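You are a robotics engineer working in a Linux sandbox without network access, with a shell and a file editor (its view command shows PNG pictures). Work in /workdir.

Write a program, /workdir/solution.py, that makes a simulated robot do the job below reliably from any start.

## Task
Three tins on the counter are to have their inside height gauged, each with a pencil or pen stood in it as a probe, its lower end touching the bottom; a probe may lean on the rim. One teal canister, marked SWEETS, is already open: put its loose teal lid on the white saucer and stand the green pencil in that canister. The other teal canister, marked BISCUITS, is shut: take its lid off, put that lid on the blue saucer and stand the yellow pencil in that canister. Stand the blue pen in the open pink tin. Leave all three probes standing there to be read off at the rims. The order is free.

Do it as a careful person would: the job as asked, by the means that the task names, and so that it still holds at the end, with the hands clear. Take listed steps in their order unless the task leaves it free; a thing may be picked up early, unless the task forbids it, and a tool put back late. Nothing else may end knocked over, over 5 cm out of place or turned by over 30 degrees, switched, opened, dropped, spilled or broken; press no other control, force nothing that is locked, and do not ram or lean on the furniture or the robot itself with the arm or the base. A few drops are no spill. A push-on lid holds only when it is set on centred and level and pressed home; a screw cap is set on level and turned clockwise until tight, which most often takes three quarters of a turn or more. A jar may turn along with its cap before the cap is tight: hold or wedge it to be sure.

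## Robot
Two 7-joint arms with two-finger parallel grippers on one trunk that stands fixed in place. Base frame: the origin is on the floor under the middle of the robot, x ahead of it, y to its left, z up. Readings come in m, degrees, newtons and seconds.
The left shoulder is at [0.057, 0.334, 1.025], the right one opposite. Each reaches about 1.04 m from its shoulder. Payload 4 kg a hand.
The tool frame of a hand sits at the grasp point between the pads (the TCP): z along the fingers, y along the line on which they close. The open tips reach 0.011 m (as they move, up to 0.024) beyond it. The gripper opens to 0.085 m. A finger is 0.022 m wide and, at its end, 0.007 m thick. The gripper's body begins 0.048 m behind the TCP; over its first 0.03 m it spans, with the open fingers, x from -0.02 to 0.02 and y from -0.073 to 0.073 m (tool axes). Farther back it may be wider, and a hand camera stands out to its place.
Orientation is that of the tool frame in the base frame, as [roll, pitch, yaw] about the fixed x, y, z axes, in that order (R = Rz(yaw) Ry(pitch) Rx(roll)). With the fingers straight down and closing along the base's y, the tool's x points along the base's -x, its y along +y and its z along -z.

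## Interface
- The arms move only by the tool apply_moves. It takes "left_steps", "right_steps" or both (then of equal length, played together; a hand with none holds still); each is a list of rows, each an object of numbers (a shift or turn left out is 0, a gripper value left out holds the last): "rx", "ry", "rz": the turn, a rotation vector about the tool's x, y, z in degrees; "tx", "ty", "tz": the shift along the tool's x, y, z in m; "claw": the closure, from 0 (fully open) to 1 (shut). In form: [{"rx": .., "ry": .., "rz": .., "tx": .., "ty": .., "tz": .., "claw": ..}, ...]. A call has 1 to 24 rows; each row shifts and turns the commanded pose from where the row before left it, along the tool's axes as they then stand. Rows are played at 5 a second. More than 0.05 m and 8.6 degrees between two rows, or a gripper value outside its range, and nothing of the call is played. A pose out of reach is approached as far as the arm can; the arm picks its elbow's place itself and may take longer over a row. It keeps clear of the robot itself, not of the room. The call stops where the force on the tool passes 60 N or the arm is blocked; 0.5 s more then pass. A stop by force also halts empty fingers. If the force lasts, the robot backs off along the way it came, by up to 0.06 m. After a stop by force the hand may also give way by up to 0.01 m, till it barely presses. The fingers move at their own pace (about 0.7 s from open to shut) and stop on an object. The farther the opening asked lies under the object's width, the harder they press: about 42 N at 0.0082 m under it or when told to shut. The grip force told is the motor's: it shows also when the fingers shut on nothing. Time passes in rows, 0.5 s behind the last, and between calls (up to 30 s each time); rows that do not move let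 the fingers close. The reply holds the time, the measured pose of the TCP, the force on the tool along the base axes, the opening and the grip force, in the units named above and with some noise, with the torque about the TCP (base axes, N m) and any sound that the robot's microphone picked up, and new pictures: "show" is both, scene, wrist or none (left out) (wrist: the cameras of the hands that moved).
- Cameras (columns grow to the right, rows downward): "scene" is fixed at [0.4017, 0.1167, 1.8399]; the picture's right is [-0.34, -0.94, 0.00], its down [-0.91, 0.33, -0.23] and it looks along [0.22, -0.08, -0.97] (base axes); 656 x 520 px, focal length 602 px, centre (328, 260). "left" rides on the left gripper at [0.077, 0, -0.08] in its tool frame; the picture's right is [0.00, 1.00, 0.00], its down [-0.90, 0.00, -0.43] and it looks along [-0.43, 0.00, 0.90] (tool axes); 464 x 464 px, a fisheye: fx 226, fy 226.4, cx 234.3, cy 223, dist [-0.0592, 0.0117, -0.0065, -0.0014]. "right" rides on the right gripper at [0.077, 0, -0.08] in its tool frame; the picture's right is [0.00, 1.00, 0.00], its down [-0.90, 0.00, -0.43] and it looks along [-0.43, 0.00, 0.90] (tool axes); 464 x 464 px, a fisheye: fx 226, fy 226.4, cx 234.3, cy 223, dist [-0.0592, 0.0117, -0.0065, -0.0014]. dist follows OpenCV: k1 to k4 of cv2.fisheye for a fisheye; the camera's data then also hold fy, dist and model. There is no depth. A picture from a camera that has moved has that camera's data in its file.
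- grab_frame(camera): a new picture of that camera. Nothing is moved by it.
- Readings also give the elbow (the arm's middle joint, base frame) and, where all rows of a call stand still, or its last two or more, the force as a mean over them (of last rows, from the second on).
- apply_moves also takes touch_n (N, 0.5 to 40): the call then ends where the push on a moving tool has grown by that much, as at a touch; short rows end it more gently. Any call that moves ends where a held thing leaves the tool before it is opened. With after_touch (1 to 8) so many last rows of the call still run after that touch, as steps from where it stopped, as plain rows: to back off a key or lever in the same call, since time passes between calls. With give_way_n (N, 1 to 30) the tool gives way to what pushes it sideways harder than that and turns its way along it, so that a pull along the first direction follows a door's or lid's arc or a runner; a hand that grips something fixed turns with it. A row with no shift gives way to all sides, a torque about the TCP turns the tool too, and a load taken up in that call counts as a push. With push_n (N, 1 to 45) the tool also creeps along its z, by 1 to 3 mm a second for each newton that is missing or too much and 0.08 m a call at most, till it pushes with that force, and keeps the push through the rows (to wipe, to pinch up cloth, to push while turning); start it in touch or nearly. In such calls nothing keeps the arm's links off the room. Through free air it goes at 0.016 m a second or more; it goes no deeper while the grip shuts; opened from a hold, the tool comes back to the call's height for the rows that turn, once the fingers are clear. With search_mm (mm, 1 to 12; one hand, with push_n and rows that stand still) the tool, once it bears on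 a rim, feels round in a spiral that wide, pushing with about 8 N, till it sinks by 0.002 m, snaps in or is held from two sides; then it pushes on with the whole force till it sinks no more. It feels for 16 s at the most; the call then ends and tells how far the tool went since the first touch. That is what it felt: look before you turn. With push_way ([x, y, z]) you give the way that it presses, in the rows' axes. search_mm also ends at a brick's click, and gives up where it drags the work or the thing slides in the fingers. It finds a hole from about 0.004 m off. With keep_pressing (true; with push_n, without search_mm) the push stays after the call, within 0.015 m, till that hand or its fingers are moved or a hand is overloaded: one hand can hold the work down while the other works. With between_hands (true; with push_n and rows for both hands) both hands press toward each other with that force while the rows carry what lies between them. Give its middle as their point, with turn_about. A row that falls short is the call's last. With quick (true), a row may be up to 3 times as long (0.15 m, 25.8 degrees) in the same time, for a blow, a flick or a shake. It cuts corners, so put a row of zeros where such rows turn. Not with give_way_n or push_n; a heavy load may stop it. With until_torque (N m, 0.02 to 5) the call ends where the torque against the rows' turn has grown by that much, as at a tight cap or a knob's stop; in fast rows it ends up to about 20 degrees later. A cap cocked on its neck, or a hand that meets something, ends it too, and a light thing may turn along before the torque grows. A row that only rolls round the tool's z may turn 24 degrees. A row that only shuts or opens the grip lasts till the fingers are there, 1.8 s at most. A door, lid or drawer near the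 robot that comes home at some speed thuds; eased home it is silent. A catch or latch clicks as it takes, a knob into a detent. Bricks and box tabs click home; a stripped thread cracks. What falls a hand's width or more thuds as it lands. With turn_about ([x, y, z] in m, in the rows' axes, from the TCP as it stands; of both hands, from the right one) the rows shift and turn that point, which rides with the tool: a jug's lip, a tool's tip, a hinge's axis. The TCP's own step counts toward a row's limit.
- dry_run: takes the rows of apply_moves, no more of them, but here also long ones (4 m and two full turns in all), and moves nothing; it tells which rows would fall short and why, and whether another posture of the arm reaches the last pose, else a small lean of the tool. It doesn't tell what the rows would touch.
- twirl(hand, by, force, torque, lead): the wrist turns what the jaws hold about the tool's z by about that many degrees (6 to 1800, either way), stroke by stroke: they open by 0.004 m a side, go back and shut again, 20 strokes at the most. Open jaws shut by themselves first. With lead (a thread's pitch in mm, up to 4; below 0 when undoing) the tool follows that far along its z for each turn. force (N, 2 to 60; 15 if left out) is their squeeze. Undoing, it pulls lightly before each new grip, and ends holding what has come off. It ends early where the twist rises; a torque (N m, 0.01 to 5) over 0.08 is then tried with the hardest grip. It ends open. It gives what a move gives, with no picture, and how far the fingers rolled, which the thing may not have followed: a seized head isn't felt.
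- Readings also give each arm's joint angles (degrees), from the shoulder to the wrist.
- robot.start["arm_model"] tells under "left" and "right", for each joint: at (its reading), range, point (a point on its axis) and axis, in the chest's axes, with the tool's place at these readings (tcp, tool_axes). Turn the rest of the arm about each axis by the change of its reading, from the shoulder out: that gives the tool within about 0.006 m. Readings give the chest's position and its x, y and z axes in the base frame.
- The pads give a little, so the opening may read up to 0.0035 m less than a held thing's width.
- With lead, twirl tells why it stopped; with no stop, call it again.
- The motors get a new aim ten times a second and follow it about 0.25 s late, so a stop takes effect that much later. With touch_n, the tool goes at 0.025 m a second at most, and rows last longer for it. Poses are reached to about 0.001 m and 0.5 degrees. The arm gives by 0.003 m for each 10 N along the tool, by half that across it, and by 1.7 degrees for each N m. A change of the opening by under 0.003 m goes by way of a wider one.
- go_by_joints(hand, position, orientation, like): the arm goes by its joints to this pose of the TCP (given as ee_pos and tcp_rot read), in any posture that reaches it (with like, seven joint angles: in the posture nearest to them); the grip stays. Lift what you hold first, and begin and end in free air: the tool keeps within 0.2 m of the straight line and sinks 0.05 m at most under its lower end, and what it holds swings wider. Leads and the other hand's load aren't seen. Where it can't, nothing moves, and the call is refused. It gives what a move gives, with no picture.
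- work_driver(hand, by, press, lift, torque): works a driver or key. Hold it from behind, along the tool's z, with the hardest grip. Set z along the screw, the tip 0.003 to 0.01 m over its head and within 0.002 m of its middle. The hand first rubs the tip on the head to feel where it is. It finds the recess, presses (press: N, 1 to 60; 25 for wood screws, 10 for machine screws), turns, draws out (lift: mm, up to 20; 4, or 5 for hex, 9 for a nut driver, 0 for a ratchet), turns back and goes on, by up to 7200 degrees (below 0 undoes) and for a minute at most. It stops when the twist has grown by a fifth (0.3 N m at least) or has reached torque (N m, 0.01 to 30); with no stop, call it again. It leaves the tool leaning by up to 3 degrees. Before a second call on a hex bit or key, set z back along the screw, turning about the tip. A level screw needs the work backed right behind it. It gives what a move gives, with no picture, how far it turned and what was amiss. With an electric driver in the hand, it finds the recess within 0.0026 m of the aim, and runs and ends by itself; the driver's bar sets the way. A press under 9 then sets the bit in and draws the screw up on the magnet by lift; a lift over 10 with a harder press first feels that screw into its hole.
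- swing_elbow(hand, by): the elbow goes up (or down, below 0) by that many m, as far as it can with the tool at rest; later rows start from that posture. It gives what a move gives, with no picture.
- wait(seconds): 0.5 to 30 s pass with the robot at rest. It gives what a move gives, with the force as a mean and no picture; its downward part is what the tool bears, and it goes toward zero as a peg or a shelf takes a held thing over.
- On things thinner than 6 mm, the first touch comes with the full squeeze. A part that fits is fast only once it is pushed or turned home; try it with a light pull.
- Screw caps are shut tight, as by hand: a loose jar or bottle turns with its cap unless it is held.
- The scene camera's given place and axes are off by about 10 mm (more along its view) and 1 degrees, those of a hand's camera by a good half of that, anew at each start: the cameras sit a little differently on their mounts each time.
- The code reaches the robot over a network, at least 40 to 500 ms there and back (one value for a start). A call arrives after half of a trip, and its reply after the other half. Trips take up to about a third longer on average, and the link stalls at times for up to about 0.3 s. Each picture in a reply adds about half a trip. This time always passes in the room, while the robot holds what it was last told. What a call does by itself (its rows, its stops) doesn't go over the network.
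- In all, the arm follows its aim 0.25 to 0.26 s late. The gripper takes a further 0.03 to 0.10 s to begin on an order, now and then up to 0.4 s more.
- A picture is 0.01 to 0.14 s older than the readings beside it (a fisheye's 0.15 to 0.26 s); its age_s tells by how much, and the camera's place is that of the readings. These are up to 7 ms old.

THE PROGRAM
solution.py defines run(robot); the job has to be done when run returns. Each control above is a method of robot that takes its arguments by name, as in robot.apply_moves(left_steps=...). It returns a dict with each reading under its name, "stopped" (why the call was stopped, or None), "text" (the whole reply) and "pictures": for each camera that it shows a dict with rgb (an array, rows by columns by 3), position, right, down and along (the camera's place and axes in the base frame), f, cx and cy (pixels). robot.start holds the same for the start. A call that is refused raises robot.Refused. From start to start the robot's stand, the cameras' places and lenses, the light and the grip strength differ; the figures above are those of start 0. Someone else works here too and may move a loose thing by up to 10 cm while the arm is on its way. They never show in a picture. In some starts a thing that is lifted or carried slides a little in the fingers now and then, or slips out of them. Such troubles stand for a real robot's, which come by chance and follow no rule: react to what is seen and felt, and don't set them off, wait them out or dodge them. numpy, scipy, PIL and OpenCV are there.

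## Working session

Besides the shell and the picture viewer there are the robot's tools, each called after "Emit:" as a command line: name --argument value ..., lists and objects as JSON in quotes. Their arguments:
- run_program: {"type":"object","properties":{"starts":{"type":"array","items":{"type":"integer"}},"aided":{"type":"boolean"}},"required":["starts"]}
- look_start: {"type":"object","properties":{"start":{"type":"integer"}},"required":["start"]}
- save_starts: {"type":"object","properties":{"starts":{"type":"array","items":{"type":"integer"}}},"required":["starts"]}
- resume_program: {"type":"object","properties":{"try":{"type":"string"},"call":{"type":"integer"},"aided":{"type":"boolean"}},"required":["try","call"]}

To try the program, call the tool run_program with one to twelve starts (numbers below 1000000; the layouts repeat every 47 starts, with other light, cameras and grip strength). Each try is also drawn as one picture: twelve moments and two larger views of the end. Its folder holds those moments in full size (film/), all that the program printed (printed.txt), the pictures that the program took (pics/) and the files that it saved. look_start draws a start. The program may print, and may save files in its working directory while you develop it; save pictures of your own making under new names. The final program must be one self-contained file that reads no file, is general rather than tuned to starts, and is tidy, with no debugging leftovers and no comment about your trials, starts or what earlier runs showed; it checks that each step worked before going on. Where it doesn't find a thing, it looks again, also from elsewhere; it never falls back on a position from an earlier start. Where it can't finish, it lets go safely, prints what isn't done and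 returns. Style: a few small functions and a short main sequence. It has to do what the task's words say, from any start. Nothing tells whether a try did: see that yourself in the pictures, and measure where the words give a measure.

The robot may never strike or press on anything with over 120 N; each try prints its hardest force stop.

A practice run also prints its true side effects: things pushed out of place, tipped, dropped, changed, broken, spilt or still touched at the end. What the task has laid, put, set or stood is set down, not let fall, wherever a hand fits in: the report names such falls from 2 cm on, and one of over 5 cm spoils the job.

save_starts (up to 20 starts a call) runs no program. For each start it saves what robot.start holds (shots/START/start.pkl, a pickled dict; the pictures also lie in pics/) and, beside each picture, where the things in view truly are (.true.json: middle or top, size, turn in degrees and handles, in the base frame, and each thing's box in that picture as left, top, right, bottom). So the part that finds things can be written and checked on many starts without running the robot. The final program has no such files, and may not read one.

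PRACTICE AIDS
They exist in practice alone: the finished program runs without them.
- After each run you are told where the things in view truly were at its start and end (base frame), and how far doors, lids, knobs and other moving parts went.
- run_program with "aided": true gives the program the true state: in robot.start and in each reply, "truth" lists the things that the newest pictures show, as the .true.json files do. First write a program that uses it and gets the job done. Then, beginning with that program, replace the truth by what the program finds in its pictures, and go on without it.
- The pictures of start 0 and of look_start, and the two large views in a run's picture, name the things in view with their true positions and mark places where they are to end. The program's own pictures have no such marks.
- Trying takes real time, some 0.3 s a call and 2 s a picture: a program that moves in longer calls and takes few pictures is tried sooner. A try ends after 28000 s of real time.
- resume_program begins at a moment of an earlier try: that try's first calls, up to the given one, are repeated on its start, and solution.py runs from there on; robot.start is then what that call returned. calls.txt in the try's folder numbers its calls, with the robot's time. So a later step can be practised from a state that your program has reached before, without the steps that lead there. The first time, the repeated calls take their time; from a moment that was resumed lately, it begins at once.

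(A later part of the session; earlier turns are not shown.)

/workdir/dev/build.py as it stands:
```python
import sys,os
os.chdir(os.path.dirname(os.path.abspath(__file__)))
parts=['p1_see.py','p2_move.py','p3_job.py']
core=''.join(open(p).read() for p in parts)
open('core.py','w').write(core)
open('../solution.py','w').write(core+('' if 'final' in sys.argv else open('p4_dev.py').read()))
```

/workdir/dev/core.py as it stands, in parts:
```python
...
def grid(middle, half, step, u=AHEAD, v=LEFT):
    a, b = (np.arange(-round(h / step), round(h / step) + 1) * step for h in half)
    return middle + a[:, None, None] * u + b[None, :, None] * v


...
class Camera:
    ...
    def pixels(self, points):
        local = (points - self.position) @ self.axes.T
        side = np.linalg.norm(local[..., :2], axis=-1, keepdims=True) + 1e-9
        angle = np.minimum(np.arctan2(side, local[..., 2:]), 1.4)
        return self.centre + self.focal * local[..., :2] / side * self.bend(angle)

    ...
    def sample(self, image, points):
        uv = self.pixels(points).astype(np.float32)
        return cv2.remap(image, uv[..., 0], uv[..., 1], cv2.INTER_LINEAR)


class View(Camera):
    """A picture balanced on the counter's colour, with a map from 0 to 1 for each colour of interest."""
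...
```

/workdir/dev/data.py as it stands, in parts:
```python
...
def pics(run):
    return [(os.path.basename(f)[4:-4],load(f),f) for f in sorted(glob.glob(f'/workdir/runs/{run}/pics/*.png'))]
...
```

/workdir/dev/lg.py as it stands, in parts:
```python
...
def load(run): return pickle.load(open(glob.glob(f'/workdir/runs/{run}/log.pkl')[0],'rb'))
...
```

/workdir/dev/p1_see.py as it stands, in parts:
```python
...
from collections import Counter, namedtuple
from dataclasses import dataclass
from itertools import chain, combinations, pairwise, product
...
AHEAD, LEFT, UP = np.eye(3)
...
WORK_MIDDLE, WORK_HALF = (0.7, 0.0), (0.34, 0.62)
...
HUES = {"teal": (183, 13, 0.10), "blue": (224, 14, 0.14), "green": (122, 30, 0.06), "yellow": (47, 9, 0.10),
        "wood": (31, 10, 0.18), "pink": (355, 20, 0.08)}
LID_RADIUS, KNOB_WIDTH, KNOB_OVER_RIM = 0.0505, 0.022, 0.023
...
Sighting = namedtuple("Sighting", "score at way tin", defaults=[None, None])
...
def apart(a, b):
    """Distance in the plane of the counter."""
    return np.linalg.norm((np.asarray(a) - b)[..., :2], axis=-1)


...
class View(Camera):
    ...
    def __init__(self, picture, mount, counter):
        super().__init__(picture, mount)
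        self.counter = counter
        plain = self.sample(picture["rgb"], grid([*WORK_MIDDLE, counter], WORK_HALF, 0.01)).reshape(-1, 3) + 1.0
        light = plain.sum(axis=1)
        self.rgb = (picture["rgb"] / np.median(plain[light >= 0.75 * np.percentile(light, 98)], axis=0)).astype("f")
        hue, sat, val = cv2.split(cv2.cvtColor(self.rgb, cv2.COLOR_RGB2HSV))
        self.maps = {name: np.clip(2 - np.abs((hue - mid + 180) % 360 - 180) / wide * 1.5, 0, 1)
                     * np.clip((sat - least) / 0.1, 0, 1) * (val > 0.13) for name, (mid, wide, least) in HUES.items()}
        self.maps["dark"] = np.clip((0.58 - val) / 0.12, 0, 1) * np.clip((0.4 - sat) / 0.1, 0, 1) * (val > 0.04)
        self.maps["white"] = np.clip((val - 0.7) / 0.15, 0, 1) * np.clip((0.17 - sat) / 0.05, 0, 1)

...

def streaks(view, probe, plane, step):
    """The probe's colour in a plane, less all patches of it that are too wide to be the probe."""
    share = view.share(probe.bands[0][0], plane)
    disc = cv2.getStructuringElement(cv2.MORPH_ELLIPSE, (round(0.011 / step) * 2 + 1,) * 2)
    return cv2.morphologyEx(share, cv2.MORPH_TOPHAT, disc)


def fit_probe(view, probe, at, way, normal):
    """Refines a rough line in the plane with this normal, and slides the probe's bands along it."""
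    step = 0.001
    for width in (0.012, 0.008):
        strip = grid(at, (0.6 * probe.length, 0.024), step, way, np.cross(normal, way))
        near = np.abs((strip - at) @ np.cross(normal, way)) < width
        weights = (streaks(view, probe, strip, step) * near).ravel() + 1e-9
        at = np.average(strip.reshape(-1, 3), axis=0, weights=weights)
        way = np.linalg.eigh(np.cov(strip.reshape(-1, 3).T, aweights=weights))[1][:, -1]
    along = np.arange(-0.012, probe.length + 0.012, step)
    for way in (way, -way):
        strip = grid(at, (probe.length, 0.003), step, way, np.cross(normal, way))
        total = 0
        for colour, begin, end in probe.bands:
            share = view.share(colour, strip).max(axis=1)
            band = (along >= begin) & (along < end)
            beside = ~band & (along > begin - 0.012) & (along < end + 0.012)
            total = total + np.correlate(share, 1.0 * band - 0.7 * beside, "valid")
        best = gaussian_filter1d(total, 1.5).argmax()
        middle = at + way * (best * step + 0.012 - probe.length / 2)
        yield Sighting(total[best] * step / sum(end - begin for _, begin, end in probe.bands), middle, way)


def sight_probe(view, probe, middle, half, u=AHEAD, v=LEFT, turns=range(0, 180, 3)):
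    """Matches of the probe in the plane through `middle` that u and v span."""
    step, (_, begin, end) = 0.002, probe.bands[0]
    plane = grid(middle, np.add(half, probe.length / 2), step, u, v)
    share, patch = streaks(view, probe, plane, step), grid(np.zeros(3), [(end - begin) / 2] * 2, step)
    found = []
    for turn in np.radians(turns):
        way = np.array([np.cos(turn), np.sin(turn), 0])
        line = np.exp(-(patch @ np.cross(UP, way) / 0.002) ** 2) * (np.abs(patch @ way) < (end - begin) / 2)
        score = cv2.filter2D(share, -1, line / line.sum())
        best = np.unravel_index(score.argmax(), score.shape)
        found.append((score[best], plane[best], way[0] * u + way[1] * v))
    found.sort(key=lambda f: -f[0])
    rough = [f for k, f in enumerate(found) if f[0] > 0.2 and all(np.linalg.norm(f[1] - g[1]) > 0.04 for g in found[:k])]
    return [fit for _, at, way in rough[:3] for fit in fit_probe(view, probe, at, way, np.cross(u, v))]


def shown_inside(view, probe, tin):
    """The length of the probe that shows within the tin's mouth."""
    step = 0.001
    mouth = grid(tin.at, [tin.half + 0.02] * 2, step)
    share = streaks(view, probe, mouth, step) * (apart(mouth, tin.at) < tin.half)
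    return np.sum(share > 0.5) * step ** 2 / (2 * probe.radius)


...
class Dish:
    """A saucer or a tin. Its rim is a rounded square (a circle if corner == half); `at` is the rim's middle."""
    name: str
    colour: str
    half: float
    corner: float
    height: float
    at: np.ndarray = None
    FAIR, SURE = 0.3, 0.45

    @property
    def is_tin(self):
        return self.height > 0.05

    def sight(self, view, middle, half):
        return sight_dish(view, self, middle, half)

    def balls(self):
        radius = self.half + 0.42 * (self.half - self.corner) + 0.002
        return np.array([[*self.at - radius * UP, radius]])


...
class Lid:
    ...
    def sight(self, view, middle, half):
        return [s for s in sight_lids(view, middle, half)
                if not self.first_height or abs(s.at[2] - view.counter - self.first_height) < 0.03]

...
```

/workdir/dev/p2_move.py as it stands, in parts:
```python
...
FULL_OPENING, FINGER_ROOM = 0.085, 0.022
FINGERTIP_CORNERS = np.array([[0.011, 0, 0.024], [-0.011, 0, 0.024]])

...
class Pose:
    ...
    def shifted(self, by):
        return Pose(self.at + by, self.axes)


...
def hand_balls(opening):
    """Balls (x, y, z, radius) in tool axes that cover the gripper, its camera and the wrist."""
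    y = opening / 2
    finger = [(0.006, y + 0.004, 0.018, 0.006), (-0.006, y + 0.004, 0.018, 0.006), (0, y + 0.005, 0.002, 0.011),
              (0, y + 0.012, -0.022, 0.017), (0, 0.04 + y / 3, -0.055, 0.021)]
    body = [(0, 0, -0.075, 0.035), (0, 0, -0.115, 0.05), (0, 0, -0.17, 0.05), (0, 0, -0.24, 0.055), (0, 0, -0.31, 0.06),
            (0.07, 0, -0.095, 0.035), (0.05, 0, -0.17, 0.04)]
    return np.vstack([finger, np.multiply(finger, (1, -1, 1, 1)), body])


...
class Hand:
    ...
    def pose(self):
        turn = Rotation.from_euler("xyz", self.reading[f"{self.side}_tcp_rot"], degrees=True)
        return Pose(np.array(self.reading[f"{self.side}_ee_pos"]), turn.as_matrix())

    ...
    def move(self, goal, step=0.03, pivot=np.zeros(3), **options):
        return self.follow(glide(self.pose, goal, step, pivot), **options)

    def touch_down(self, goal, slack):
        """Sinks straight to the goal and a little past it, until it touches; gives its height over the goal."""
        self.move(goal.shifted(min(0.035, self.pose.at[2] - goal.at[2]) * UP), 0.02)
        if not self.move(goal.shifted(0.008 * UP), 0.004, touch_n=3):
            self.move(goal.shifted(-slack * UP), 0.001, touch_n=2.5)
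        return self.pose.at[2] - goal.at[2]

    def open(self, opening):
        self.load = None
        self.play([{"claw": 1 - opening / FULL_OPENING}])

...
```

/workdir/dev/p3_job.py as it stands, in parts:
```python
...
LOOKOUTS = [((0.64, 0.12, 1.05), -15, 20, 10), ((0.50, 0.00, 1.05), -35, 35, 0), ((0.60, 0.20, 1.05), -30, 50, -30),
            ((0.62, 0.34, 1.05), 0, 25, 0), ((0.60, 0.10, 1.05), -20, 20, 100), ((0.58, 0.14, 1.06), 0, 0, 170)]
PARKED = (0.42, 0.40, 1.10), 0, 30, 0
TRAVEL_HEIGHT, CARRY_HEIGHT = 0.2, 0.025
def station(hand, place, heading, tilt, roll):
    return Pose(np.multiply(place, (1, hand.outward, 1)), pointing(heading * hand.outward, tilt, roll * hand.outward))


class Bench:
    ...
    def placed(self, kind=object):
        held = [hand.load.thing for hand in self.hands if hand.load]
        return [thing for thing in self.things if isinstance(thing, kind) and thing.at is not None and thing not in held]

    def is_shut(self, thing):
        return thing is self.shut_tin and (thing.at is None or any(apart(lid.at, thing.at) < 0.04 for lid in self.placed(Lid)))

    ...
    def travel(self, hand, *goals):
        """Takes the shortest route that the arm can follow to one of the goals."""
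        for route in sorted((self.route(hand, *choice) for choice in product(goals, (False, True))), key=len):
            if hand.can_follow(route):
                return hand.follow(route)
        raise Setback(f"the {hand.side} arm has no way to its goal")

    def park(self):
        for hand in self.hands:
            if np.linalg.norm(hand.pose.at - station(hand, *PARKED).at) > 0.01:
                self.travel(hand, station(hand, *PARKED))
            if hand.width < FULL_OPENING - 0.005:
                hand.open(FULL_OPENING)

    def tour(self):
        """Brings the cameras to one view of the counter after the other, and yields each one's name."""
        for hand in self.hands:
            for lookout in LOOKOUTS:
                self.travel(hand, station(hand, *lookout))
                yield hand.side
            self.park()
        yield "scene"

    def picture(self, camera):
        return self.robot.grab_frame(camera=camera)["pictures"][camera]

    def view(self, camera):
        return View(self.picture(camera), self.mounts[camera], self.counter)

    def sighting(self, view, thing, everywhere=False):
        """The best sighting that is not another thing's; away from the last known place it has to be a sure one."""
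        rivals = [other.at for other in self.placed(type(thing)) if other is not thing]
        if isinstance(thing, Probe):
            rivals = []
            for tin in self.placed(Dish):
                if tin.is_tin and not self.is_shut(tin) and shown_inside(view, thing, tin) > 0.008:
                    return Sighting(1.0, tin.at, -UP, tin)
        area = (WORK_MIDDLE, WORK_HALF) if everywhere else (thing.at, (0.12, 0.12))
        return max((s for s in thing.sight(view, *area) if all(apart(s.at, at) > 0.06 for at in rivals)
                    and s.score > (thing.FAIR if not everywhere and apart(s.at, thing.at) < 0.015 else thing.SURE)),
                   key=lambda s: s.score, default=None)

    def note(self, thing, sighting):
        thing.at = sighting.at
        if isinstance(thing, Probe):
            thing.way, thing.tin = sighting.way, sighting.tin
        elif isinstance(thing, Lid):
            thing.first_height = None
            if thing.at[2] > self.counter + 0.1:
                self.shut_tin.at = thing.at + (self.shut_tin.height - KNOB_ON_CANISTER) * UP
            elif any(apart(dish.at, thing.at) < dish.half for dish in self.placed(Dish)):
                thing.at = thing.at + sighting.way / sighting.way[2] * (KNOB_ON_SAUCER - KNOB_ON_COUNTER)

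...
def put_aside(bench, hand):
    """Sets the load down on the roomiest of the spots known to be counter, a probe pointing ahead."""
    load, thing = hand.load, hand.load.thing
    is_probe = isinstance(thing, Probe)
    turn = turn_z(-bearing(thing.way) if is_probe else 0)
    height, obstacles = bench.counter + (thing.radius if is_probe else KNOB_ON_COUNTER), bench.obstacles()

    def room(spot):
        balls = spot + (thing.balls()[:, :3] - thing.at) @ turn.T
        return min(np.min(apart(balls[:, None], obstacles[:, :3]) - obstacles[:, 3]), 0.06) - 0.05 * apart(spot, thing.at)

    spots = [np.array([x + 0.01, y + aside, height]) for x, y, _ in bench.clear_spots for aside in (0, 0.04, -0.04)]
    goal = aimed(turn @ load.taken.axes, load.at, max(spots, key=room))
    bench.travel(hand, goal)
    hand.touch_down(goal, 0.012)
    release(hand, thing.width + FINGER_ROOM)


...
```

View /workdir/dev/z.png

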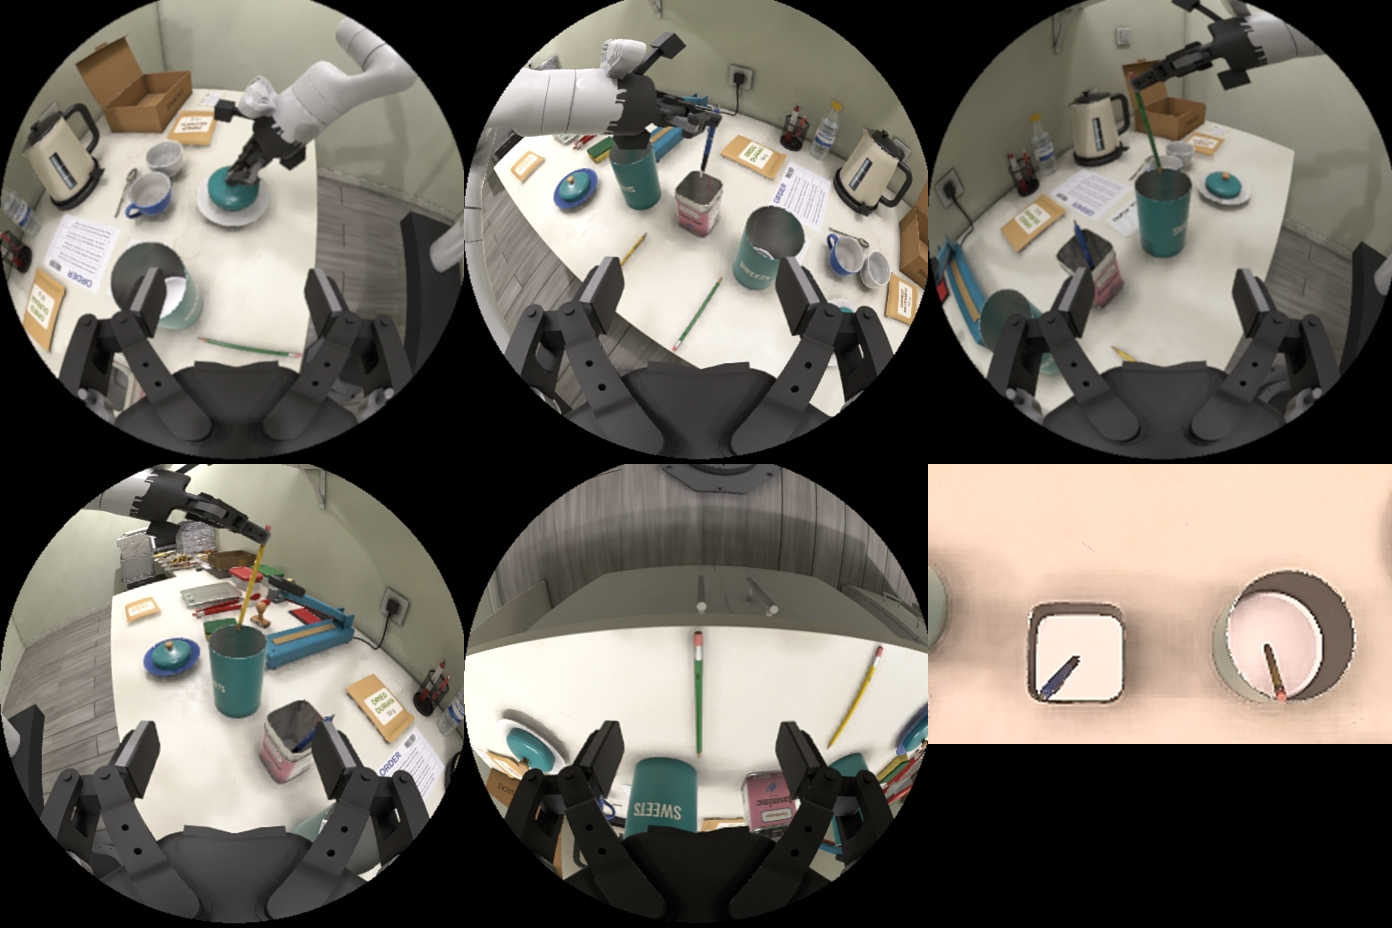

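```bash
cd /workdir/dev; cat >> lg.py <<'E'
def looks(run):
    """yields (n, cam, picture, log entry)"""
    import data
    P=data.pics(run)[3:]; L=load(run)
    g=[e for e in L if e[0]=='call' and e[2]=='grab_frame']; byn={e[1]:p for e,p in zip(g,P)}
    for e in L:
        if e[0]=='look' and e[1]>g[12][1]: yield e[1],e[2],byn[e[1]],e
E
python3 - <<'E'
from lg import *
from core import *
for n,cam,(c,p,f),e in looks('012_start4'):
    if n not in (257,174): continue
    v=View(p,e[6][cam],e[7]); hsv=cv2.cvtColor(v.rgb,cv2.COLOR_RGB2HSV)
    if n==257:
        for z in (.80,.84,.88):
            c=np.array([.761,.184,.847])+(z-.847)*np.array([.28,-.055,1]); u=np.round(v.pixels(c)).astype(int)
            print(z,[np.round(hsv[u[1],u[0]+d],2).tolist() for d in range(-3,4)])
    else:
        s=v.sample(hsv,grid(np.array([.712,-.129,.911]),(.03,.03),.015)); print(np.round(s.reshape(5,-1),2))
E
```

```text
[[ 83.24   0.07   0.22  68.74   0.05   0.26 145.41   0.08   0.28 165.99   0.15   0.3  176.57   0.26   0.3 ]
 [134.46   0.06   0.28 166.62   0.14   0.3  173.9    0.2    0.31 173.64   0.29   0.28 175.27   0.2    0.3 ]
 [166.94   0.2    0.3  176.44   0.29   0.28 176.21   0.28   0.3  165.09   0.17   0.32 147.61   0.07   0.3 ]
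 [174.74   0.28   0.27 156.23   0.13   0.29 154.19   0.14   0.31 136.95   0.05   0.29  70.27   0.05   0.25]
 [ 42.99   0.25   0.4  156.36   0.11   0.3  130.66   0.05   0.27  71.88   0.05   0.23  92.05   0.05   0.22]]
0.8 [[205.32000732421875, 0.14000000059604645, 1.1699999570846558], [354.6000061035156, 0.029999999329447746, 0.6100000143051147], [27.59000015258789, 0.23999999463558197, 0.3700000047683716], [30.6299991607666, 0.17000000178813934, 0.4300000071525574], [25.520000457763672, 0.2199999988079071, 0.3799999952316284], [249.6199951171875, 0.03999999910593033, 0.8199999928474426], [213.1999969482422, 0.10999999940395355, 1.1299999952316284]]
0.84 [[205.5399932861328, 0.11999999731779099, 1.1399999856948853], [27.81999969482422, 0.3700000047683716, 0.3400000035762787], [34.88999938964844, 0.2800000011920929, 0.4099999964237213], [35.36000061035156, 0.23999999463558197, 0.46000000834465027], [29.229999542236328, 0.28999999165534973, 0.4099999964237213], [248.33999633789062, 0.03999999910593033, 0.9599999785423279], [229.9499969482422, 0.07000000029802322, 1.0800000429153442]]
0.88 [[8.25, 0.05000000074505806, 0.7799999713897705], [35.150001525878906, 0.4099999964237213, 0.4399999976158142], [40.939998626708984, 0.4099999964237213, 0.5099999904632568], [41.029998779296875, 0.3499999940395355, 0.550000011920929], [34.72999954223633, 0.3499999940395355, 0.49000000953674316], [318.95001220703125, 0.019999999552965164, 0.8899999856948853], [247.49000549316406, 0.05000000074505806, 1.0299999713897705]]
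```

```bash
cd /workdir/dev; cat > ed.py <<'E'
def ed(f,*pairs):
    s=open(f).read()
    for a,b in zip(pairs[::2],pairs[1::2]):
        assert s.count(a)==1,(f,s.count(a),a[:80]); s=s.replace(a,b)
    open(f,'w').write(s)
def between(f,a,b,new):
    s=open(f).read(); i=s.index(a); j=s.index(b,i) if b else len(s); open(f,'w').write(s[:i]+new+s[j:])
E
python3 - <<'E'
from ed import *
ed('p1_see.py','''        hue, sat, val = cv2.split(cv2.cvtColor(self.rgb, cv2.COLOR_RGB2HSV))
        self.maps = {name: np.clip(2 - np.abs((hue - mid + 180) % 360 - 180) / wide * 1.5, 0, 1)
                     * np.clip((sat - least) / 0.1, 0, 1) * (val > 0.13) for name, (mid, wide, least) in HUES.items()}
''','''        hue, sat, val = cv2.split(cv2.cvtColor(self.rgb, cv2.COLOR_RGB2HSV))
        self.maps = {name: np.clip(2 - np.abs((hue - mid + 180) % 360 - 180) / wide * 1.5, 0, 1)
                     * np.clip((sat - least) / 0.1, 0, 1) * (val > 0.13) for name, (mid, wide, least) in HUES.items()}
''','''"wood": (31, 10, 0.18), "pink": (355, 20, 0.08)}''','''"wood": (31, 10, 0.18), "pink": (355, 20, 0.08),
        "shaded blue": (228, 22, 0.17), "shaded green": (115, 32, 0.13), "shaded yellow": (45, 20, 0.17)}''',
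'''def streaks(view, probe, plane, step):
    """The probe's colour in a plane, less all patches of it that are too wide to be the probe."""
    share = view.share(probe.bands[0][0], plane)
''','''def streaks(view, colour, plane, step):
    """A colour in a plane, less all patches of it that are too wide to be a probe."""
    share = view.share(colour, plane)
''','streaks(view, probe, strip, step)','streaks(view, probe.colour, strip, step)',
'share, patch = streaks(view, probe, plane, step)','share, patch = streaks(view, probe.colour, plane, step)',
'share = streaks(view, probe, mouth, step)','share = streaks(view, f"shaded {probe.colour}", mouth, step)',
'''    @property
    def width(self):
        return 2''','''    @property
    def colour(self):
        return self.bands[0][0]

    @property
    def width(self):
        return 2''')
ed('p2_move.py','(0.07, 0, -0.095, 0.035), (0.05, 0, -0.17, 0.04)]','(0.07, 0, -0.095, 0.035), (0.05, 0, -0.17, 0.04), (-0.05, 0, -0.12, 0.028)]',
'''    def open(self, opening):''','''    def unwind(self, pose):
        """Goes to a pose by the joints, which takes out the odd postures that straight moves drift into."""
        self.reading = self.robot.go_by_joints(
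            hand=self.side, position=pose.at.tolist(), like=EASY_POSTURE,
            orientation=Rotation.from_matrix(pose.axes).as_euler("xyz", degrees=True).tolist())

    def open(self, opening):''','FINGERTIP_CORNERS =','EASY_POSTURE = [-45, 22, -15, 80, 5, 70, 0]\nFINGERTIP_CORNERS =')
ed('p3_job.py','PARKED = (0.42, 0.40, 1.10), 0, 30, 0','PARKED = (0.48, 0.60, 1.10), 30, 10, 0')
between('p3_job.py','    def park(self):','    def picture(','''    def park(self):
        """Takes the empty hands out to the sides."""
        for hand in self.hands:
            goal = station(hand, *PARKED)
            if hand.load or np.linalg.norm(hand.pose.at - goal.at) < 0.01:
                continue
            try:
                self.travel(hand, goal)
            except Setback:
                hand.move(hand.pose.shifted(max(self.counter + TRAVEL_HEIGHT + 0.06 - hand.pose.at[2], 0) * UP))
            hand.unwind(goal)
            hand.open(FULL_OPENING)

    def tour(self):
        """Brings the cameras to one view of the counter after the other, and yields each one's name."""
        for hand in self.hands:
            for lookout in LOOKOUTS:
                with suppress(Setback):
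                    self.travel(hand, station(hand, *lookout))
                    yield hand.side
            self.park()
        yield "scene"

''')
between('p3_job.py','    def sighting(','    def note(','''    def sighting(self, view, thing, everywhere=False):
        """The best sighting that is not another thing's; away from the last known place it has to be a sure one."""
        rivals = [other for other in self.placed(type(thing)) if other is not thing]
        area = (WORK_MIDDLE, WORK_HALF) if everywhere else (thing.at, (0.12, 0.12))
        found = [s for s in thing.sight(view, *area)
                 if s.score > (thing.FAIR if not everywhere and apart(s.at, thing.at) < 0.015 else thing.SURE)]
        if not isinstance(thing, Probe):
            found = [s for s in found if all(apart(s.at, other.at) > 0.06 for other in rivals)]
        elif not found or thing.tin and not everywhere:
            tins = set(self.placed(Dish) if everywhere else [thing.tin]) - {None, *(other.tin for other in rivals)}
            found = [Sighting(shown_inside(view, thing, tin), tin.at, -UP, tin)
                     for tin in tins if tin.is_tin and not self.is_shut(tin)]
            found = [s for s in found if s.score > 0.008]
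        return max(found, key=lambda s: s.score, default=None)

''')
ed('p1_see.py','from dataclasses import','from contextlib import suppress\nfrom dataclasses import')
ed('p3_job.py','''    bench.travel(hand, goal)
    hand.touch_down(goal, 0.012)
''','''    bench.park()
    try:
        bench.travel(hand, goal)
        hand.touch_down(goal, 0.012)
    except Setback:
        if not hand.load:
            raise
        hand.move(hand.pose.shifted((bench.counter - hand.pose.at[2]) * UP), 0.003, touch_n=3)
''')
E
python3 build.py; python3 -c "import core"
```

```text
(no output)
```

Emit:
run_program --starts '[0,2,3,6]' --aided true

```text
start 0: the program ran to its end; ended at 623 s after 391 calls; force stops 0; side effects: none; picture: runs/013_start0/film.png
truly, at the start (base frame, m): canister middle [0.79, 0.19, 0.835], turned -90.0 degrees; pencil middle [0.62, 0.11, 0.764], turned 0.0 degrees; pencil middle [0.62, -0.08, 0.764], turned 0.0 degrees; jar top [0.76, -0.13, 0.764], turned -90.0 degrees; pen middle [0.61, 0.02, 0.765], turned 0.0 degrees; lid middle [0.62, -0.23, 0.782], turned -90.0 degrees; saucer top [0.71, -0.36, 0.766], turned -90.0 degrees; lid middle [0.79, 0.19, 0.918], turned -90.0 degrees; saucer top [0.7, 0.38, 0.766], turned -90.0 degrees; saucer middle [0.7, 0.38, 0.77], turned -90.0 degrees
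truly, at the end (base frame, m): canister middle [0.79, 0.19, 0.835], turned -90.0 degrees; pencil middle [0.813, 0.184, 0.847], turned 169.0 degrees; jar top [0.79, 0.19, 0.764], turned -90.0 degrees; pencil middle [0.782, -0.125, 0.847], turned -170.0 degrees; jar top [0.76, -0.13, 0.764], turned -90.0 degrees; pen middle [0.815, 0.014, 0.832], turned 142.0 degrees; tea top [0.8, 0.03, 0.764], turned -90.0 degrees; lid middle [0.713, -0.363, 0.794], turned -104.0 degrees; saucer top [0.71, -0.36, 0.766], turned -90.0 degrees; lid middle [0.7, 0.38, 0.794], turned -71.0 degrees; saucer top [0.7, 0.38, 0.766], turned -90.0 degrees; open mango pouch middle [0.66, 0.755, 0.768]
truly, parts that move: sealer timer dial turns from 0 (shut) to 180 (open) degrees: 0 at the start, 0 to 0 on the way, 0 at the end; sealer arm turns from -24 (shut) to 0 (open) degrees: -24 at the start, -24 to -24 on the way, -24 at the end; kitchen scale tare button slides from 0 (shut) to 2 (open) mm: -0 at the start, -0 to -0 on the way, -0 at the end; left stock cupboard door turns from 0 (shut) to 108 (open) degrees: 0 at the start, 0 to 0 on the way, 0 at the end
[62] t=74 SWEETS lid
[96] t=142 BISCUITS lid
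  [130] scene misses ['BISCUITS canister']
[137] t=204 blue pen
  [179] scene: blue pen jumped [-14.   9.]
  [179] scene misses ['BISCUITS canister']
[186] t=284 green pencil
  [223] scene: green pencil jumped [-21.  -5.]
  [223] scene misses ['BISCUITS canister']
[230] t=358 yellow pencil
Trying again: the yellow pencil slipped out of the fingers.
  [254] scene misses ['BISCUITS canister', 'yellow pencil']
[261] t=406 yellow pencil
Trying again: the yellow pencil has to be laid straight and taken by its end.
  [287] scene misses ['BISCUITS canister']
[294] t=461 yellow pencil
Trying again: the yellow pencil slipped out of the fingers.
  [312] scene misses ['BISCUITS canister', 'yellow pencil']
[319] t=506 yellow pencil
Trying again: the yellow pencil slipped out of the fingers.
  [341] scene misses ['BISCUITS canister', 'yellow pencil']
[348] t=551 yellow pencil
  [384] scene: yellow pencil jumped [-21.   5.]
  [384] scene misses ['BISCUITS canister']
end [391] t=623 cpu=47

start 2: the program ran to its end; ended at 456 s after 274 calls; force stops 0; side effects: none; picture: runs/013_start2/film.png
truly, at the start (base frame, m): canister middle [0.69, 0.19, 0.835], turned -90.0 degrees; pencil middle [0.52, 0.11, 0.764], turned 0.0 degrees; pencil middle [0.52, -0.08, 0.764], turned 0.0 degrees; pen middle [0.51, 0.02, 0.765], turned 0.0 degrees; lid middle [0.52, -0.23, 0.782], turned -90.0 degrees; saucer top [0.61, -0.36, 0.766], turned -90.0 degrees; lid middle [0.69, 0.19, 0.918], turned -90.0 degrees; saucer top [0.6, 0.38, 0.766], turned -90.0 degrees; canister middle [0.66, -0.13, 0.835], turned -90.0 degrees; tea tin middle [0.7, 0.03, 0.816], turned -90.0 degrees; saucer middle [0.61, -0.36, 0.77], turned -90.0 degrees
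truly, at the end (base frame, m): canister middle [0.69, 0.189, 0.835], turned -90.0 degrees; pencil middle [0.712, 0.183, 0.847], turned 173.0 degrees; jar top [0.69, 0.189, 0.764], turned -90.0 degrees; pencil middle [0.685, -0.123, 0.848], turned -163.0 degrees; jar top [0.66, -0.13, 0.764], turned -90.0 degrees; pen middle [0.716, 0.014, 0.832], turned 138.0 degrees; lid middle [0.612, -0.362, 0.794], turned -107.0 degrees; saucer top [0.61, -0.36, 0.766], turned -90.0 degrees; lid middle [0.599, 0.379, 0.794], turned -72.0 degrees; saucer top [0.6, 0.38, 0.766], turned -90.0 degrees; open mango pouch middle [0.56, 0.755, 0.768]; saucer middle [0.6, 0.38, 0.77], turned -90.0 degrees; kitchen scale tare button middle [0.746, 0.666, 0.779], slid to -0.0 (shut 0.0, open 0.002); saucer middle [0.61, -0.36, 0.77], turned -90.0 degrees; sealed nutmeg pouch middle [0.775, -0.585, 0.767]
truly, parts that move: sealer timer dial turns from 0 (shut) to 180 (open) degrees: 0 at the start, 0 to 0 on the way, 0 at the end; sealer arm turns from -24 (shut) to 0 (open) degrees: -24 at the start, -24 to -24 on the way, -24 at the end; kitchen scale tare button slides from 0 (shut) to 2 (open) mm: -0 at the start, -0 to -0 on the way, -0 at the end; left stock cupboard door turns from 0 (shut) to 108 (open) degrees: 0 at the start, 0 to 0 on the way, 0 at the end
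[62] t=81 SWEETS lid
[96] t=146 BISCUITS lid
[130] t=199 blue pen
  [150] left: green pencil jumped [18.  0.]
  [171] scene: blue pen jumped [-15.   8.]
  [171] scene: green pencil jumped [-17.  -1.]
[171] t=270 green pencil
  [209] scene: green pencil jumped [-20.  -6.]
[209] t=341 yellow pencil
Trying again: the fingers missed the yellow pencil.
  [227] scene misses ['yellow pencil']
  [230] left: yellow pencil jumped [30. 50.]
[234] t=386 yellow pencil
  [274] scene: yellow pencil jumped [-20.   9.]
end [274] t=456 cpu=29

start 3: the program ran to its end; ended at 408 s after 249 calls; force stops 0; side effects: none; picture: runs/013_start3/film.png
truly, at the start (base frame, m): canister middle [0.74, 0.14, 0.835], turned -90.0 degrees; pencil middle [0.57, 0.06, 0.764], turned 0.0 degrees; jar top [0.74, 0.14, 0.764], turned -90.0 degrees; pencil middle [0.57, -0.13, 0.764], turned 0.0 degrees; jar top [0.71, -0.18, 0.764], turned -90.0 degrees; pen middle [0.56, -0.03, 0.765], turned 0.0 degrees; tea top [0.75, -0.02, 0.764], turned -90.0 degrees; lid middle [0.57, -0.28, 0.782], turned -90.0 degrees; saucer top [0.66, -0.41, 0.766], turned -90.0 degrees; lid middle [0.74, 0.14, 0.918], turned -90.0 degrees; saucer top [0.65, 0.33, 0.766], turned -90.0 degrees; canister middle [0.71, -0.18, 0.835], turned -90.0 degrees; saucer middle [0.66, -0.41, 0.77], turned -90.0 degrees; tea tin middle [0.75, -0.02, 0.816], turned -90.0 degrees; thank-you card middle [0.81, -0.21, 0.761], turned -95.0 degrees; teacup middle [0.82, -0.35, 0.791], turned 60.0 degrees
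truly, at the end (base frame, m): canister middle [0.74, 0.14, 0.835], turned -90.0 degrees; pencil middle [0.762, 0.135, 0.847], turned 168.0 degrees; jar top [0.74, 0.14, 0.764], turned -90.0 degrees; pencil middle [0.732, -0.175, 0.847], turned -162.0 degrees; jar top [0.71, -0.18, 0.764], turned -90.0 degrees; pen middle [0.765, -0.003, 0.832], turned -136.0 degrees; tea top [0.75, -0.02, 0.764], turned -90.0 degrees; lid middle [0.66, -0.412, 0.794], turned -103.0 degrees; saucer top [0.66, -0.41, 0.766], turned -90.0 degrees; lid middle [0.65, 0.327, 0.794], turned -75.0 degrees; saucer top [0.65, 0.33, 0.766], turned -90.0 degrees; open mango pouch middle [0.61, 0.705, 0.768]; saucer middle [0.66, -0.41, 0.77], turned -90.0 degrees
truly, parts that move: sealer timer dial turns from 0 (shut) to 180 (open) degrees: 0 at the start, 0 to 0 on the way, 0 at the end; sealer arm turns from -24 (shut) to 0 (open) degrees: -24 at the start, -24 to -24 on the way, -24 at the end; kitchen scale tare button slides from 0 (shut) to 2 (open) mm: -0 at the start, -0 to -0 on the way, -0 at the end; left stock cupboard door turns from 0 (shut) to 108 (open) degrees: 0 at the start, 0 to 0 on the way, 0 at the end
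[62] t=81 SWEETS lid
[96] t=147 BISCUITS lid
[130] t=203 blue pen
  [172] scene: blue pen jumped [-14.  -7.]
[172] t=271 green pencil
  [209] scene: green pencil jumped [-21.  -1.]
[209] t=337 yellow pencil
  [249] scene: yellow pencil jumped [-21.   4.]
end [249] t=407 cpu=27

start 6: the program ran to its end; ended at 529 s after 284 calls; force stops 0; side effects: none; picture: runs/013_start6/film.png
truly, at the start (base frame, m): canister middle [0.74, 0.24, 0.835], turned -90.0 degrees; pencil middle [0.57, 0.16, 0.764], turned 0.0 degrees; pencil middle [0.57, -0.03, 0.764], turned 0.0 degrees; jar top [0.71, -0.08, 0.764], turned -90.0 degrees; pen middle [0.56, 0.07, 0.765], turned 0.0 degrees; tea top [0.75, 0.08, 0.764], turned -90.0 degrees; lid middle [0.57, -0.18, 0.782], turned -90.0 degrees; saucer top [0.66, -0.31, 0.766], turned -90.0 degrees; lid middle [0.74, 0.24, 0.918], turned -90.0 degrees; saucer top [0.65, 0.43, 0.766], turned -90.0 degrees; saucer middle [0.65, 0.43, 0.77], turned -90.0 degrees; tea tin middle [0.75, 0.08, 0.816], turned -90.0 degrees
truly, at the end (base frame, m): canister middle [0.74, 0.239, 0.835], turned -90.0 degrees; pencil middle [0.763, 0.235, 0.847], turned 175.0 degrees; jar top [0.74, 0.239, 0.764], turned -90.0 degrees; pencil middle [0.731, -0.07, 0.847], turned -160.0 degrees; jar top [0.71, -0.08, 0.764], turned -90.0 degrees; pen middle [0.767, 0.07, 0.832], turned 165.0 degrees; tea top [0.75, 0.08, 0.764], turned -90.0 degrees; lid middle [0.662, -0.313, 0.794], turned -105.0 degrees; saucer top [0.66, -0.311, 0.766], turned -89.0 degrees; lid middle [0.648, 0.43, 0.794], turned -72.0 degrees; saucer top [0.65, 0.43, 0.766], turned -90.0 degrees; saucer middle [0.65, 0.43, 0.77], turned -90.0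 degrees; open mango pouch middle [0.61, 0.805, 0.768]
truly, parts that move: sealer timer dial turns from 0 (shut) to 180 (open) degrees: 0 at the start, 0 to 0 on the way, 0 at the end; sealer arm turns from -24 (shut) to 0 (open) degrees: -24 at the start, -24 to -24 on the way, -24 at the end; kitchen scale tare button slides from 0 (shut) to 2 (open) mm: -0 at the start, -0 to -0 on the way, -0 at the end; left stock cupboard door turns from 0 (shut) to 108 (open) degrees: 0 at the start, 0 to 0 on the way, 0 at the end
[62] t=96 SWEETS lid
[96] t=171 BISCUITS lid
[130] t=233 blue pen
  [159] touch -5.5 mm blue pen
  [170] scene: blue pen jumped [-15.   9.]
[170] t=308 green pencil
Trying again: the fingers missed the green pencil.
  [189] scene: green pencil jumped [68. 30.]
[189] t=345 green pencil
  [209] right: yellow pencil jumped [26. -1.]
  [230] scene: yellow pencil jumped [-27.   1.]
  [230] scene misses ['green pencil']
  [233] left: green pencil jumped [-21. -10.]
[237] t=441 yellow pencil
  [277] scene: yellow pencil jumped [-21.   2.]
  [277] scene misses ['green pencil']
end [284] t=529 cpu=34
```

```bash
cd /workdir/dev; cp core.py core_v1.py; python3 lg.py 013_start0 232 345 t | grep -v seen | sed -e "s/('lid'[^)]*)//g" -e "s/('pen',[^)]*)//g" -e "s/('pencil', \[0.782[^)]*)//" | grep -v -e go_by -e "w 0.08" | cut -c1-210
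```

```text
233 grab_frame {'camera': 'left'} [('pencil', [0.62, 0.11, 0.764], 0.0, 0), , , , ]
234 l [1] t 366.0 [0.549 0.11  0.858] [-180   15 -180] w 0.0299 F [0.1, -1.1, -1.0] J [  66   49   65  101  -55   50 -162]  
236 l [5] t 367.7 [0.552 0.112 0.811] [-180   15  179] w 0.0299 F [-0.4, 0.0, 1.0] J [  63   52   60  103  -60   45 -156]  
237 l [1] t 368.5 [0.551 0.113 0.81 ] [-180   15  179] w 0.0299 F [0.1, 0.4, 1.0] J [  63   52   60  103  -60   44 -156]  
238 l [4, 3] t 369.9 [0.55  0.114 0.794] [-180   15  179] w 0.0299 F [0.5, 1.1, -0.9] J [  62   53   58  104  -63   43 -154]  
239 l [16, 2.5] t 372.6 [0.551 0.113 0.786] [180  15 179] w 0.0299 F [0.2, 0.5, -0.1] J [  62   54   57  104  -63   42 -154] stopped in row 11 (left hand): the force on the to 
   ('touch', 239, np.float64(-0.0009292293273565067), None, None)
240 l [1] t 373.4 [0.551 0.113 0.787] [180  15 179] w 0.0299 F [0.2, 0.8, -0.5] J [  62   54   57  104  -63   42 -154]  
241 l [1] t 374.6 [0.551 0.113 0.787] [180  15 179] w 0.0077 F [1.0, 0.2, 0.2] J [  62   54   57  104  -63   42 -154]  
242 l [4] t 376.0 [0.551 0.113 0.808] [180  15 178] w 0.0077 F [-0.5, -0.1, 0.7] J [  63   52   60  103  -60   44 -156]  
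243 dry (row 6: joint 7 at its end (1 is at the shoulder); short by 0.006 m and 6.0 degrees; another posture of the arm reaches the last pose)
244 dry (row 6: joint 7 at its end (1 is at the shoulder); short by 0.004 m and 5.0 degrees; another posture of the arm reaches the last pose)
245 dry (row 6: joint 7 at its end (1 is at the shoulder); short by 0.009 m and 8.0 degrees; another posture of the arm reaches the last pose)
247 l [24] t 381.7 [0.626 0.13  0.947] [158 -54  16] w 0.0077 F [0.4, 0.4, -0.1] J [ 41  29  20 125 -12 -28 -20]  
248 l [4] t 383.1 [0.621 0.11  0.948] [-180  -61  -11] w 0.0001 F [0.0, 0.4, 0.0] J [ 48  32  25 126 -12 -35  -9]  
250 l [20] t 384.1 [0.621 0.111 0.956] [180 -61 -11] w 0.0001 F [0.0, -0.5, -0.5] J [ 48  31  25 126 -12 -34  -8] stopped in row 2 (left hand): the held thing left  
251 l [3] t 385.2 [0.619 0.111 1.018] [-180  -61  -11] w 0.0001 F [0.1, 0.2, 0.9] J [ 53  22  30 123 -16 -21  -1]  
254 grab_frame {'camera': 'scene'} [('pencil', [0.701, 0.09, 0.764], 174.0, 18), , , , ]
257 grab_frame {'camera': 'left'} [('pencil', [0.701, 0.09, 0.764], 174.0, 18), , , , ]
265 grab_frame {'camera': 'left'} [('pencil', [0.701, 0.09, 0.764], 174.0, 18), , , , ]
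266 l [1] t 415.1 [0.706 0.09  0.853] [180  15 174] w 0.0295 F [-0.7, 0.3, 0.1] J [  44   59   52   65  -47   60 -169]  
268 l [5] t 416.8 [0.712 0.091 0.81 ] [-180   15  174] w 0.0295 F [-0.3, -0.4, -0.8] J [  43   62   50   66  -49   56 -168]  
269 l [1] t 417.6 [0.713 0.087 0.81 ] [-180   15  174] w 0.0295 F [0.4, 0.0, -0.5] J [  43   62   50   66  -49   56 -168]  
270 l [4, 3] t 418.9 [0.714 0.088 0.795] [180  15 174] w 0.0295 F [0.9, 0.4, -0.4] J [  43   64   50   65  -50   55 -168]  
271 l [17, 2.5] t 421.7 [0.714 0.087 0.785] [180  15 174] w 0.0295 F [0.1, -0.2, 0.4] J [  43   64   49   66  -50   54 -168] stopped in row 11 (left hand): the force on the to 
   ('touch', 271, np.float64(-0.0010292293273008735), None, None)
272 l [1] t 422.5 [0.714 0.088 0.787] [180  15 174] w 0.0295 F [0.0, -0.2, -0.4] J [  43   64   49   66  -50   55 -168]  
273 l [1] t 423.6 [0.714 0.088 0.787] [180  15 174] w 0.0071 F [0.0, 0.2, -0.4] J [  43   64   49   66  -50   54 -168]  
274 l [4] t 425.0 [0.714 0.088 0.808] [180  15 174] w 0.0064 F [0.4, 0.3, -0.1] J [  43   63   50   65  -49   56 -168]  
276 l [24] t 430.7 [0.644 0.098 0.847] [-175    7   38] w 0.0064 F [0.6, 0.5, -0.8] J [ 28  61  24  45 -24  85 -48]  
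277 l [6] t 432.5 [0.627 0.108 0.812] [179  14   0] w 0.0064 F [0.6, 1.1, 0.4] J [ 24  65  16  43 -18  88 -12]  
278 l [1] t 433.2 [0.628 0.108 0.814] [179  14  -1] w 0.0064 F [-0.2, 0.2, 0.4] J [ 24  65  16  43 -18  88 -11]  
279 l [5, 3] t 434.8 [0.629 0.111 0.794] [180  15  -1] w 0.0064 F [-1.1, 0.4, 0.4] J [ 23  67  15  42 -18  87 -11]  
280 l [20, 2.5] t 437.4 [0.629 0.11  0.788] [180  15  -1] w 0.0064 F [-0.5, 0.8, 0.7] J [ 23  67  15  43 -18  86 -11] stopped in row 10 (left hand): the force on the to 
   ('touch', 280, np.float64(0.0015049415576925407), 'yellow pencil', (array([ 0.01, -0.  ,  0.02]), array([ 0.967, -0.   , -0.254])))
281 l [1] t 438.4 [0.629 0.11  0.788] [180  15  -1] w 0.0301 F [-0.6, -0.1, 0.4] J [ 23  67  15  43 -18  86 -11]  
283 l [24] t 445.0 [0.488 0.576 1.087] [-180   -9   29] w 0.0301 F [-1.0, -0.2, -0.6] J [-26  18   6  78  -2  75   3]  
284 l [2] t 446.0 [0.478 0.598 1.102] [-180  -10   30] w 0.0301 F [0.4, -0.3, 0.1] J [-28  18   7  76  -3  77   5]  
287 grab_frame {'camera': 'scene'} [('pencil', [0.642, 0.11, 0.764], -1.0, 18), , , , ]
290 grab_frame {'camera': 'left'} [('pencil', [0.642, 0.11, 0.764], -1.0, 18), , , , ]
297 grab_frame {'camera': 'left'} [('pencil', [0.642, 0.11, 0.764], -1.0, 18), , , , ]
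298 l [1] t 468.8 [0.573 0.111 0.857] [-180   15  180] w 0.0298 F [-0.5, -0.8, 0.2] J [  62   49   61   96  -52   50 -164]  
300 l [5] t 470.5 [0.571 0.116 0.809] [180  15 176] w 0.0298 F [-0.1, 0.4, 0.1] J [  59   51   55  100  -57   43 -155]  
301 l [1] t 471.2 [0.572 0.115 0.81 ] [180  15 176] w 0.0298 F [0.2, -0.7, 0.7] J [  58   51   55  100  -57   43 -155]  
302 l [4, 3] t 472.6 [0.572 0.114 0.795] [180  15 176] w 0.0298 F [-0.3, 0.3, 0.2] J [  58   52   54  100  -59   41 -154]  
303 l [17, 2.5] t 475.5 [0.572 0.115 0.785] [180  15 176] w 0.0298 F [-0.4, 0.5, 0.7] J [  57   53   52  100  -60   40 -153] stopped in row 11 (left hand): the force on the to 
   ('touch', 303, np.float64(-0.0010292293273869157), None, None)
304 l [1] t 476.3 [0.572 0.117 0.786] [180  15 176] w 0.0298 F [0.1, 0.2, -0.4] J [  57   53   52  101  -60   40 -153]  
305 l [1] t 477.4 [0.572 0.117 0.787] [180  15 176] w 0.0077 F [0.1, -0.3, 0.4] J [  57   53   53  100  -60   41 -154]  
306 l [4] t 478.8 [0.572 0.116 0.807] [180  15 176] w 0.0 F [0.7, -0.3, 0.1] J [  58   51   55  100  -57   43 -155]  
308 l [24] t 479.7 [0.573 0.117 0.809] [-180   15  176] w 0.0 F [-0.6, 0.4, -0.6] J [  58   51   55  100  -57   43 -156] stopped in row 2 (left hand): the held thing left  
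309 l [8] t 482.0 [0.57  0.118 1.017] [-180   15  176] w 0.0 F [0.0, 0.2, 0.0] J [  64   37   70   83  -37   69 -171]  
312 grab_frame {'camera': 'scene'} [('pencil', [0.642, 0.113, 0.764], -4.0, 18), , , , ]
315 grab_frame {'camera': 'left'} [('pencil', [0.642, 0.113, 0.764], -4.0, 18), , , , ]
322 grab_frame {'camera': 'left'} [('pencil', [0.642, 0.113, 0.764], -4.0, 18), , , , ]
323 l [1] t 514.3 [0.57  0.12  0.852] [180  15 176] w 0.0302 F [0.0, 0.1, 0.6] J [  58   46   55   98  -48   45 -162]  
325 l [5] t 516.0 [0.572 0.117 0.814] [-180   15  176] w 0.0302 F [0.4, 0.4, -0.4] J [  56   49   50  100  -52   40 -158]  
326 l [1] t 516.8 [0.572 0.119 0.814] [-180   15  176] w 0.0302 F [0.3, -0.1, 0.1] J [  56   48   50  100  -52   40 -158]  
327 l [5, 3] t 518.4 [0.571 0.12  0.793] [-180   15  176] w 0.0302 F [-0.4, 0.4, 0.6] J [  54   50   48  101  -55   37 -156]  
328 l [15, 2.5] t 521.0 [0.571 0.118 0.786] [180  15 176] w 0.0302 F [0.3, 0.5, 1.5] J [  54   51   47  101  -55   37 -156] stopped in row 10 (left hand): the force on the to 
   ('touch', 328, np.float64(-0.0009292293273056584), None, None)
329 l [1] t 521.8 [0.571 0.118 0.787] [180  15 176] w 0.0302 F [0.6, -0.7, -0.1] J [  54   51   47  101  -55   37 -156]  
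330 l [1] t 523.0 [0.571 0.118 0.787] [180  15 176] w 0.0075 F [-0.4, -0.6, 1.3] J [  54   51   48  101  -55   37 -156]  
331 l [4] t 524.4 [0.572 0.119 0.807] [180  15 176] w 0.0075 F [0.0, 0.7, -0.1] J [  55   49   50  100  -53   39 -158]  
332 dry (row 6: joint 7 at its end (1 is at the shoulder); short by 0.003 m and 3.0 degrees; another posture of the arm reaches the last pose)
333 dry (row 7: joint 7 at its end (1 is at the shoulder); short by 0.007 m and 8.0 degrees; another posture of the arm reaches the last pose)
334 dry (row 6: joint 7 at its end (1 is at the shoulder); short by 0.005 m and 5.0 degrees; another posture of the arm reaches the last pose)
336 l [24] t 528.1 [0.627 0.181 0.843] [142   1  82] w 0.0 F [1.0, 0.2, -0.2] J [ 18  36   0 116 -28 -10 -70] stopped in row 15 (left hand): the held thing left 
338 l [23] t 533.5 [0.476 0.601 1.099] [180 -10  30] w 0.0 F [0.0, -0.2, -0.5] J [-13  19  30  76 -12  77  13]  
341 grab_frame {'camera': 'scene'} [('pencil', [0.645, 0.118, 0.764], -61.0, 36), , , , ]
344 grab_frame {'camera': 'left'} [('pencil', [0.645, 0.118, 0.764], -61.0, 36), , , , ]
```

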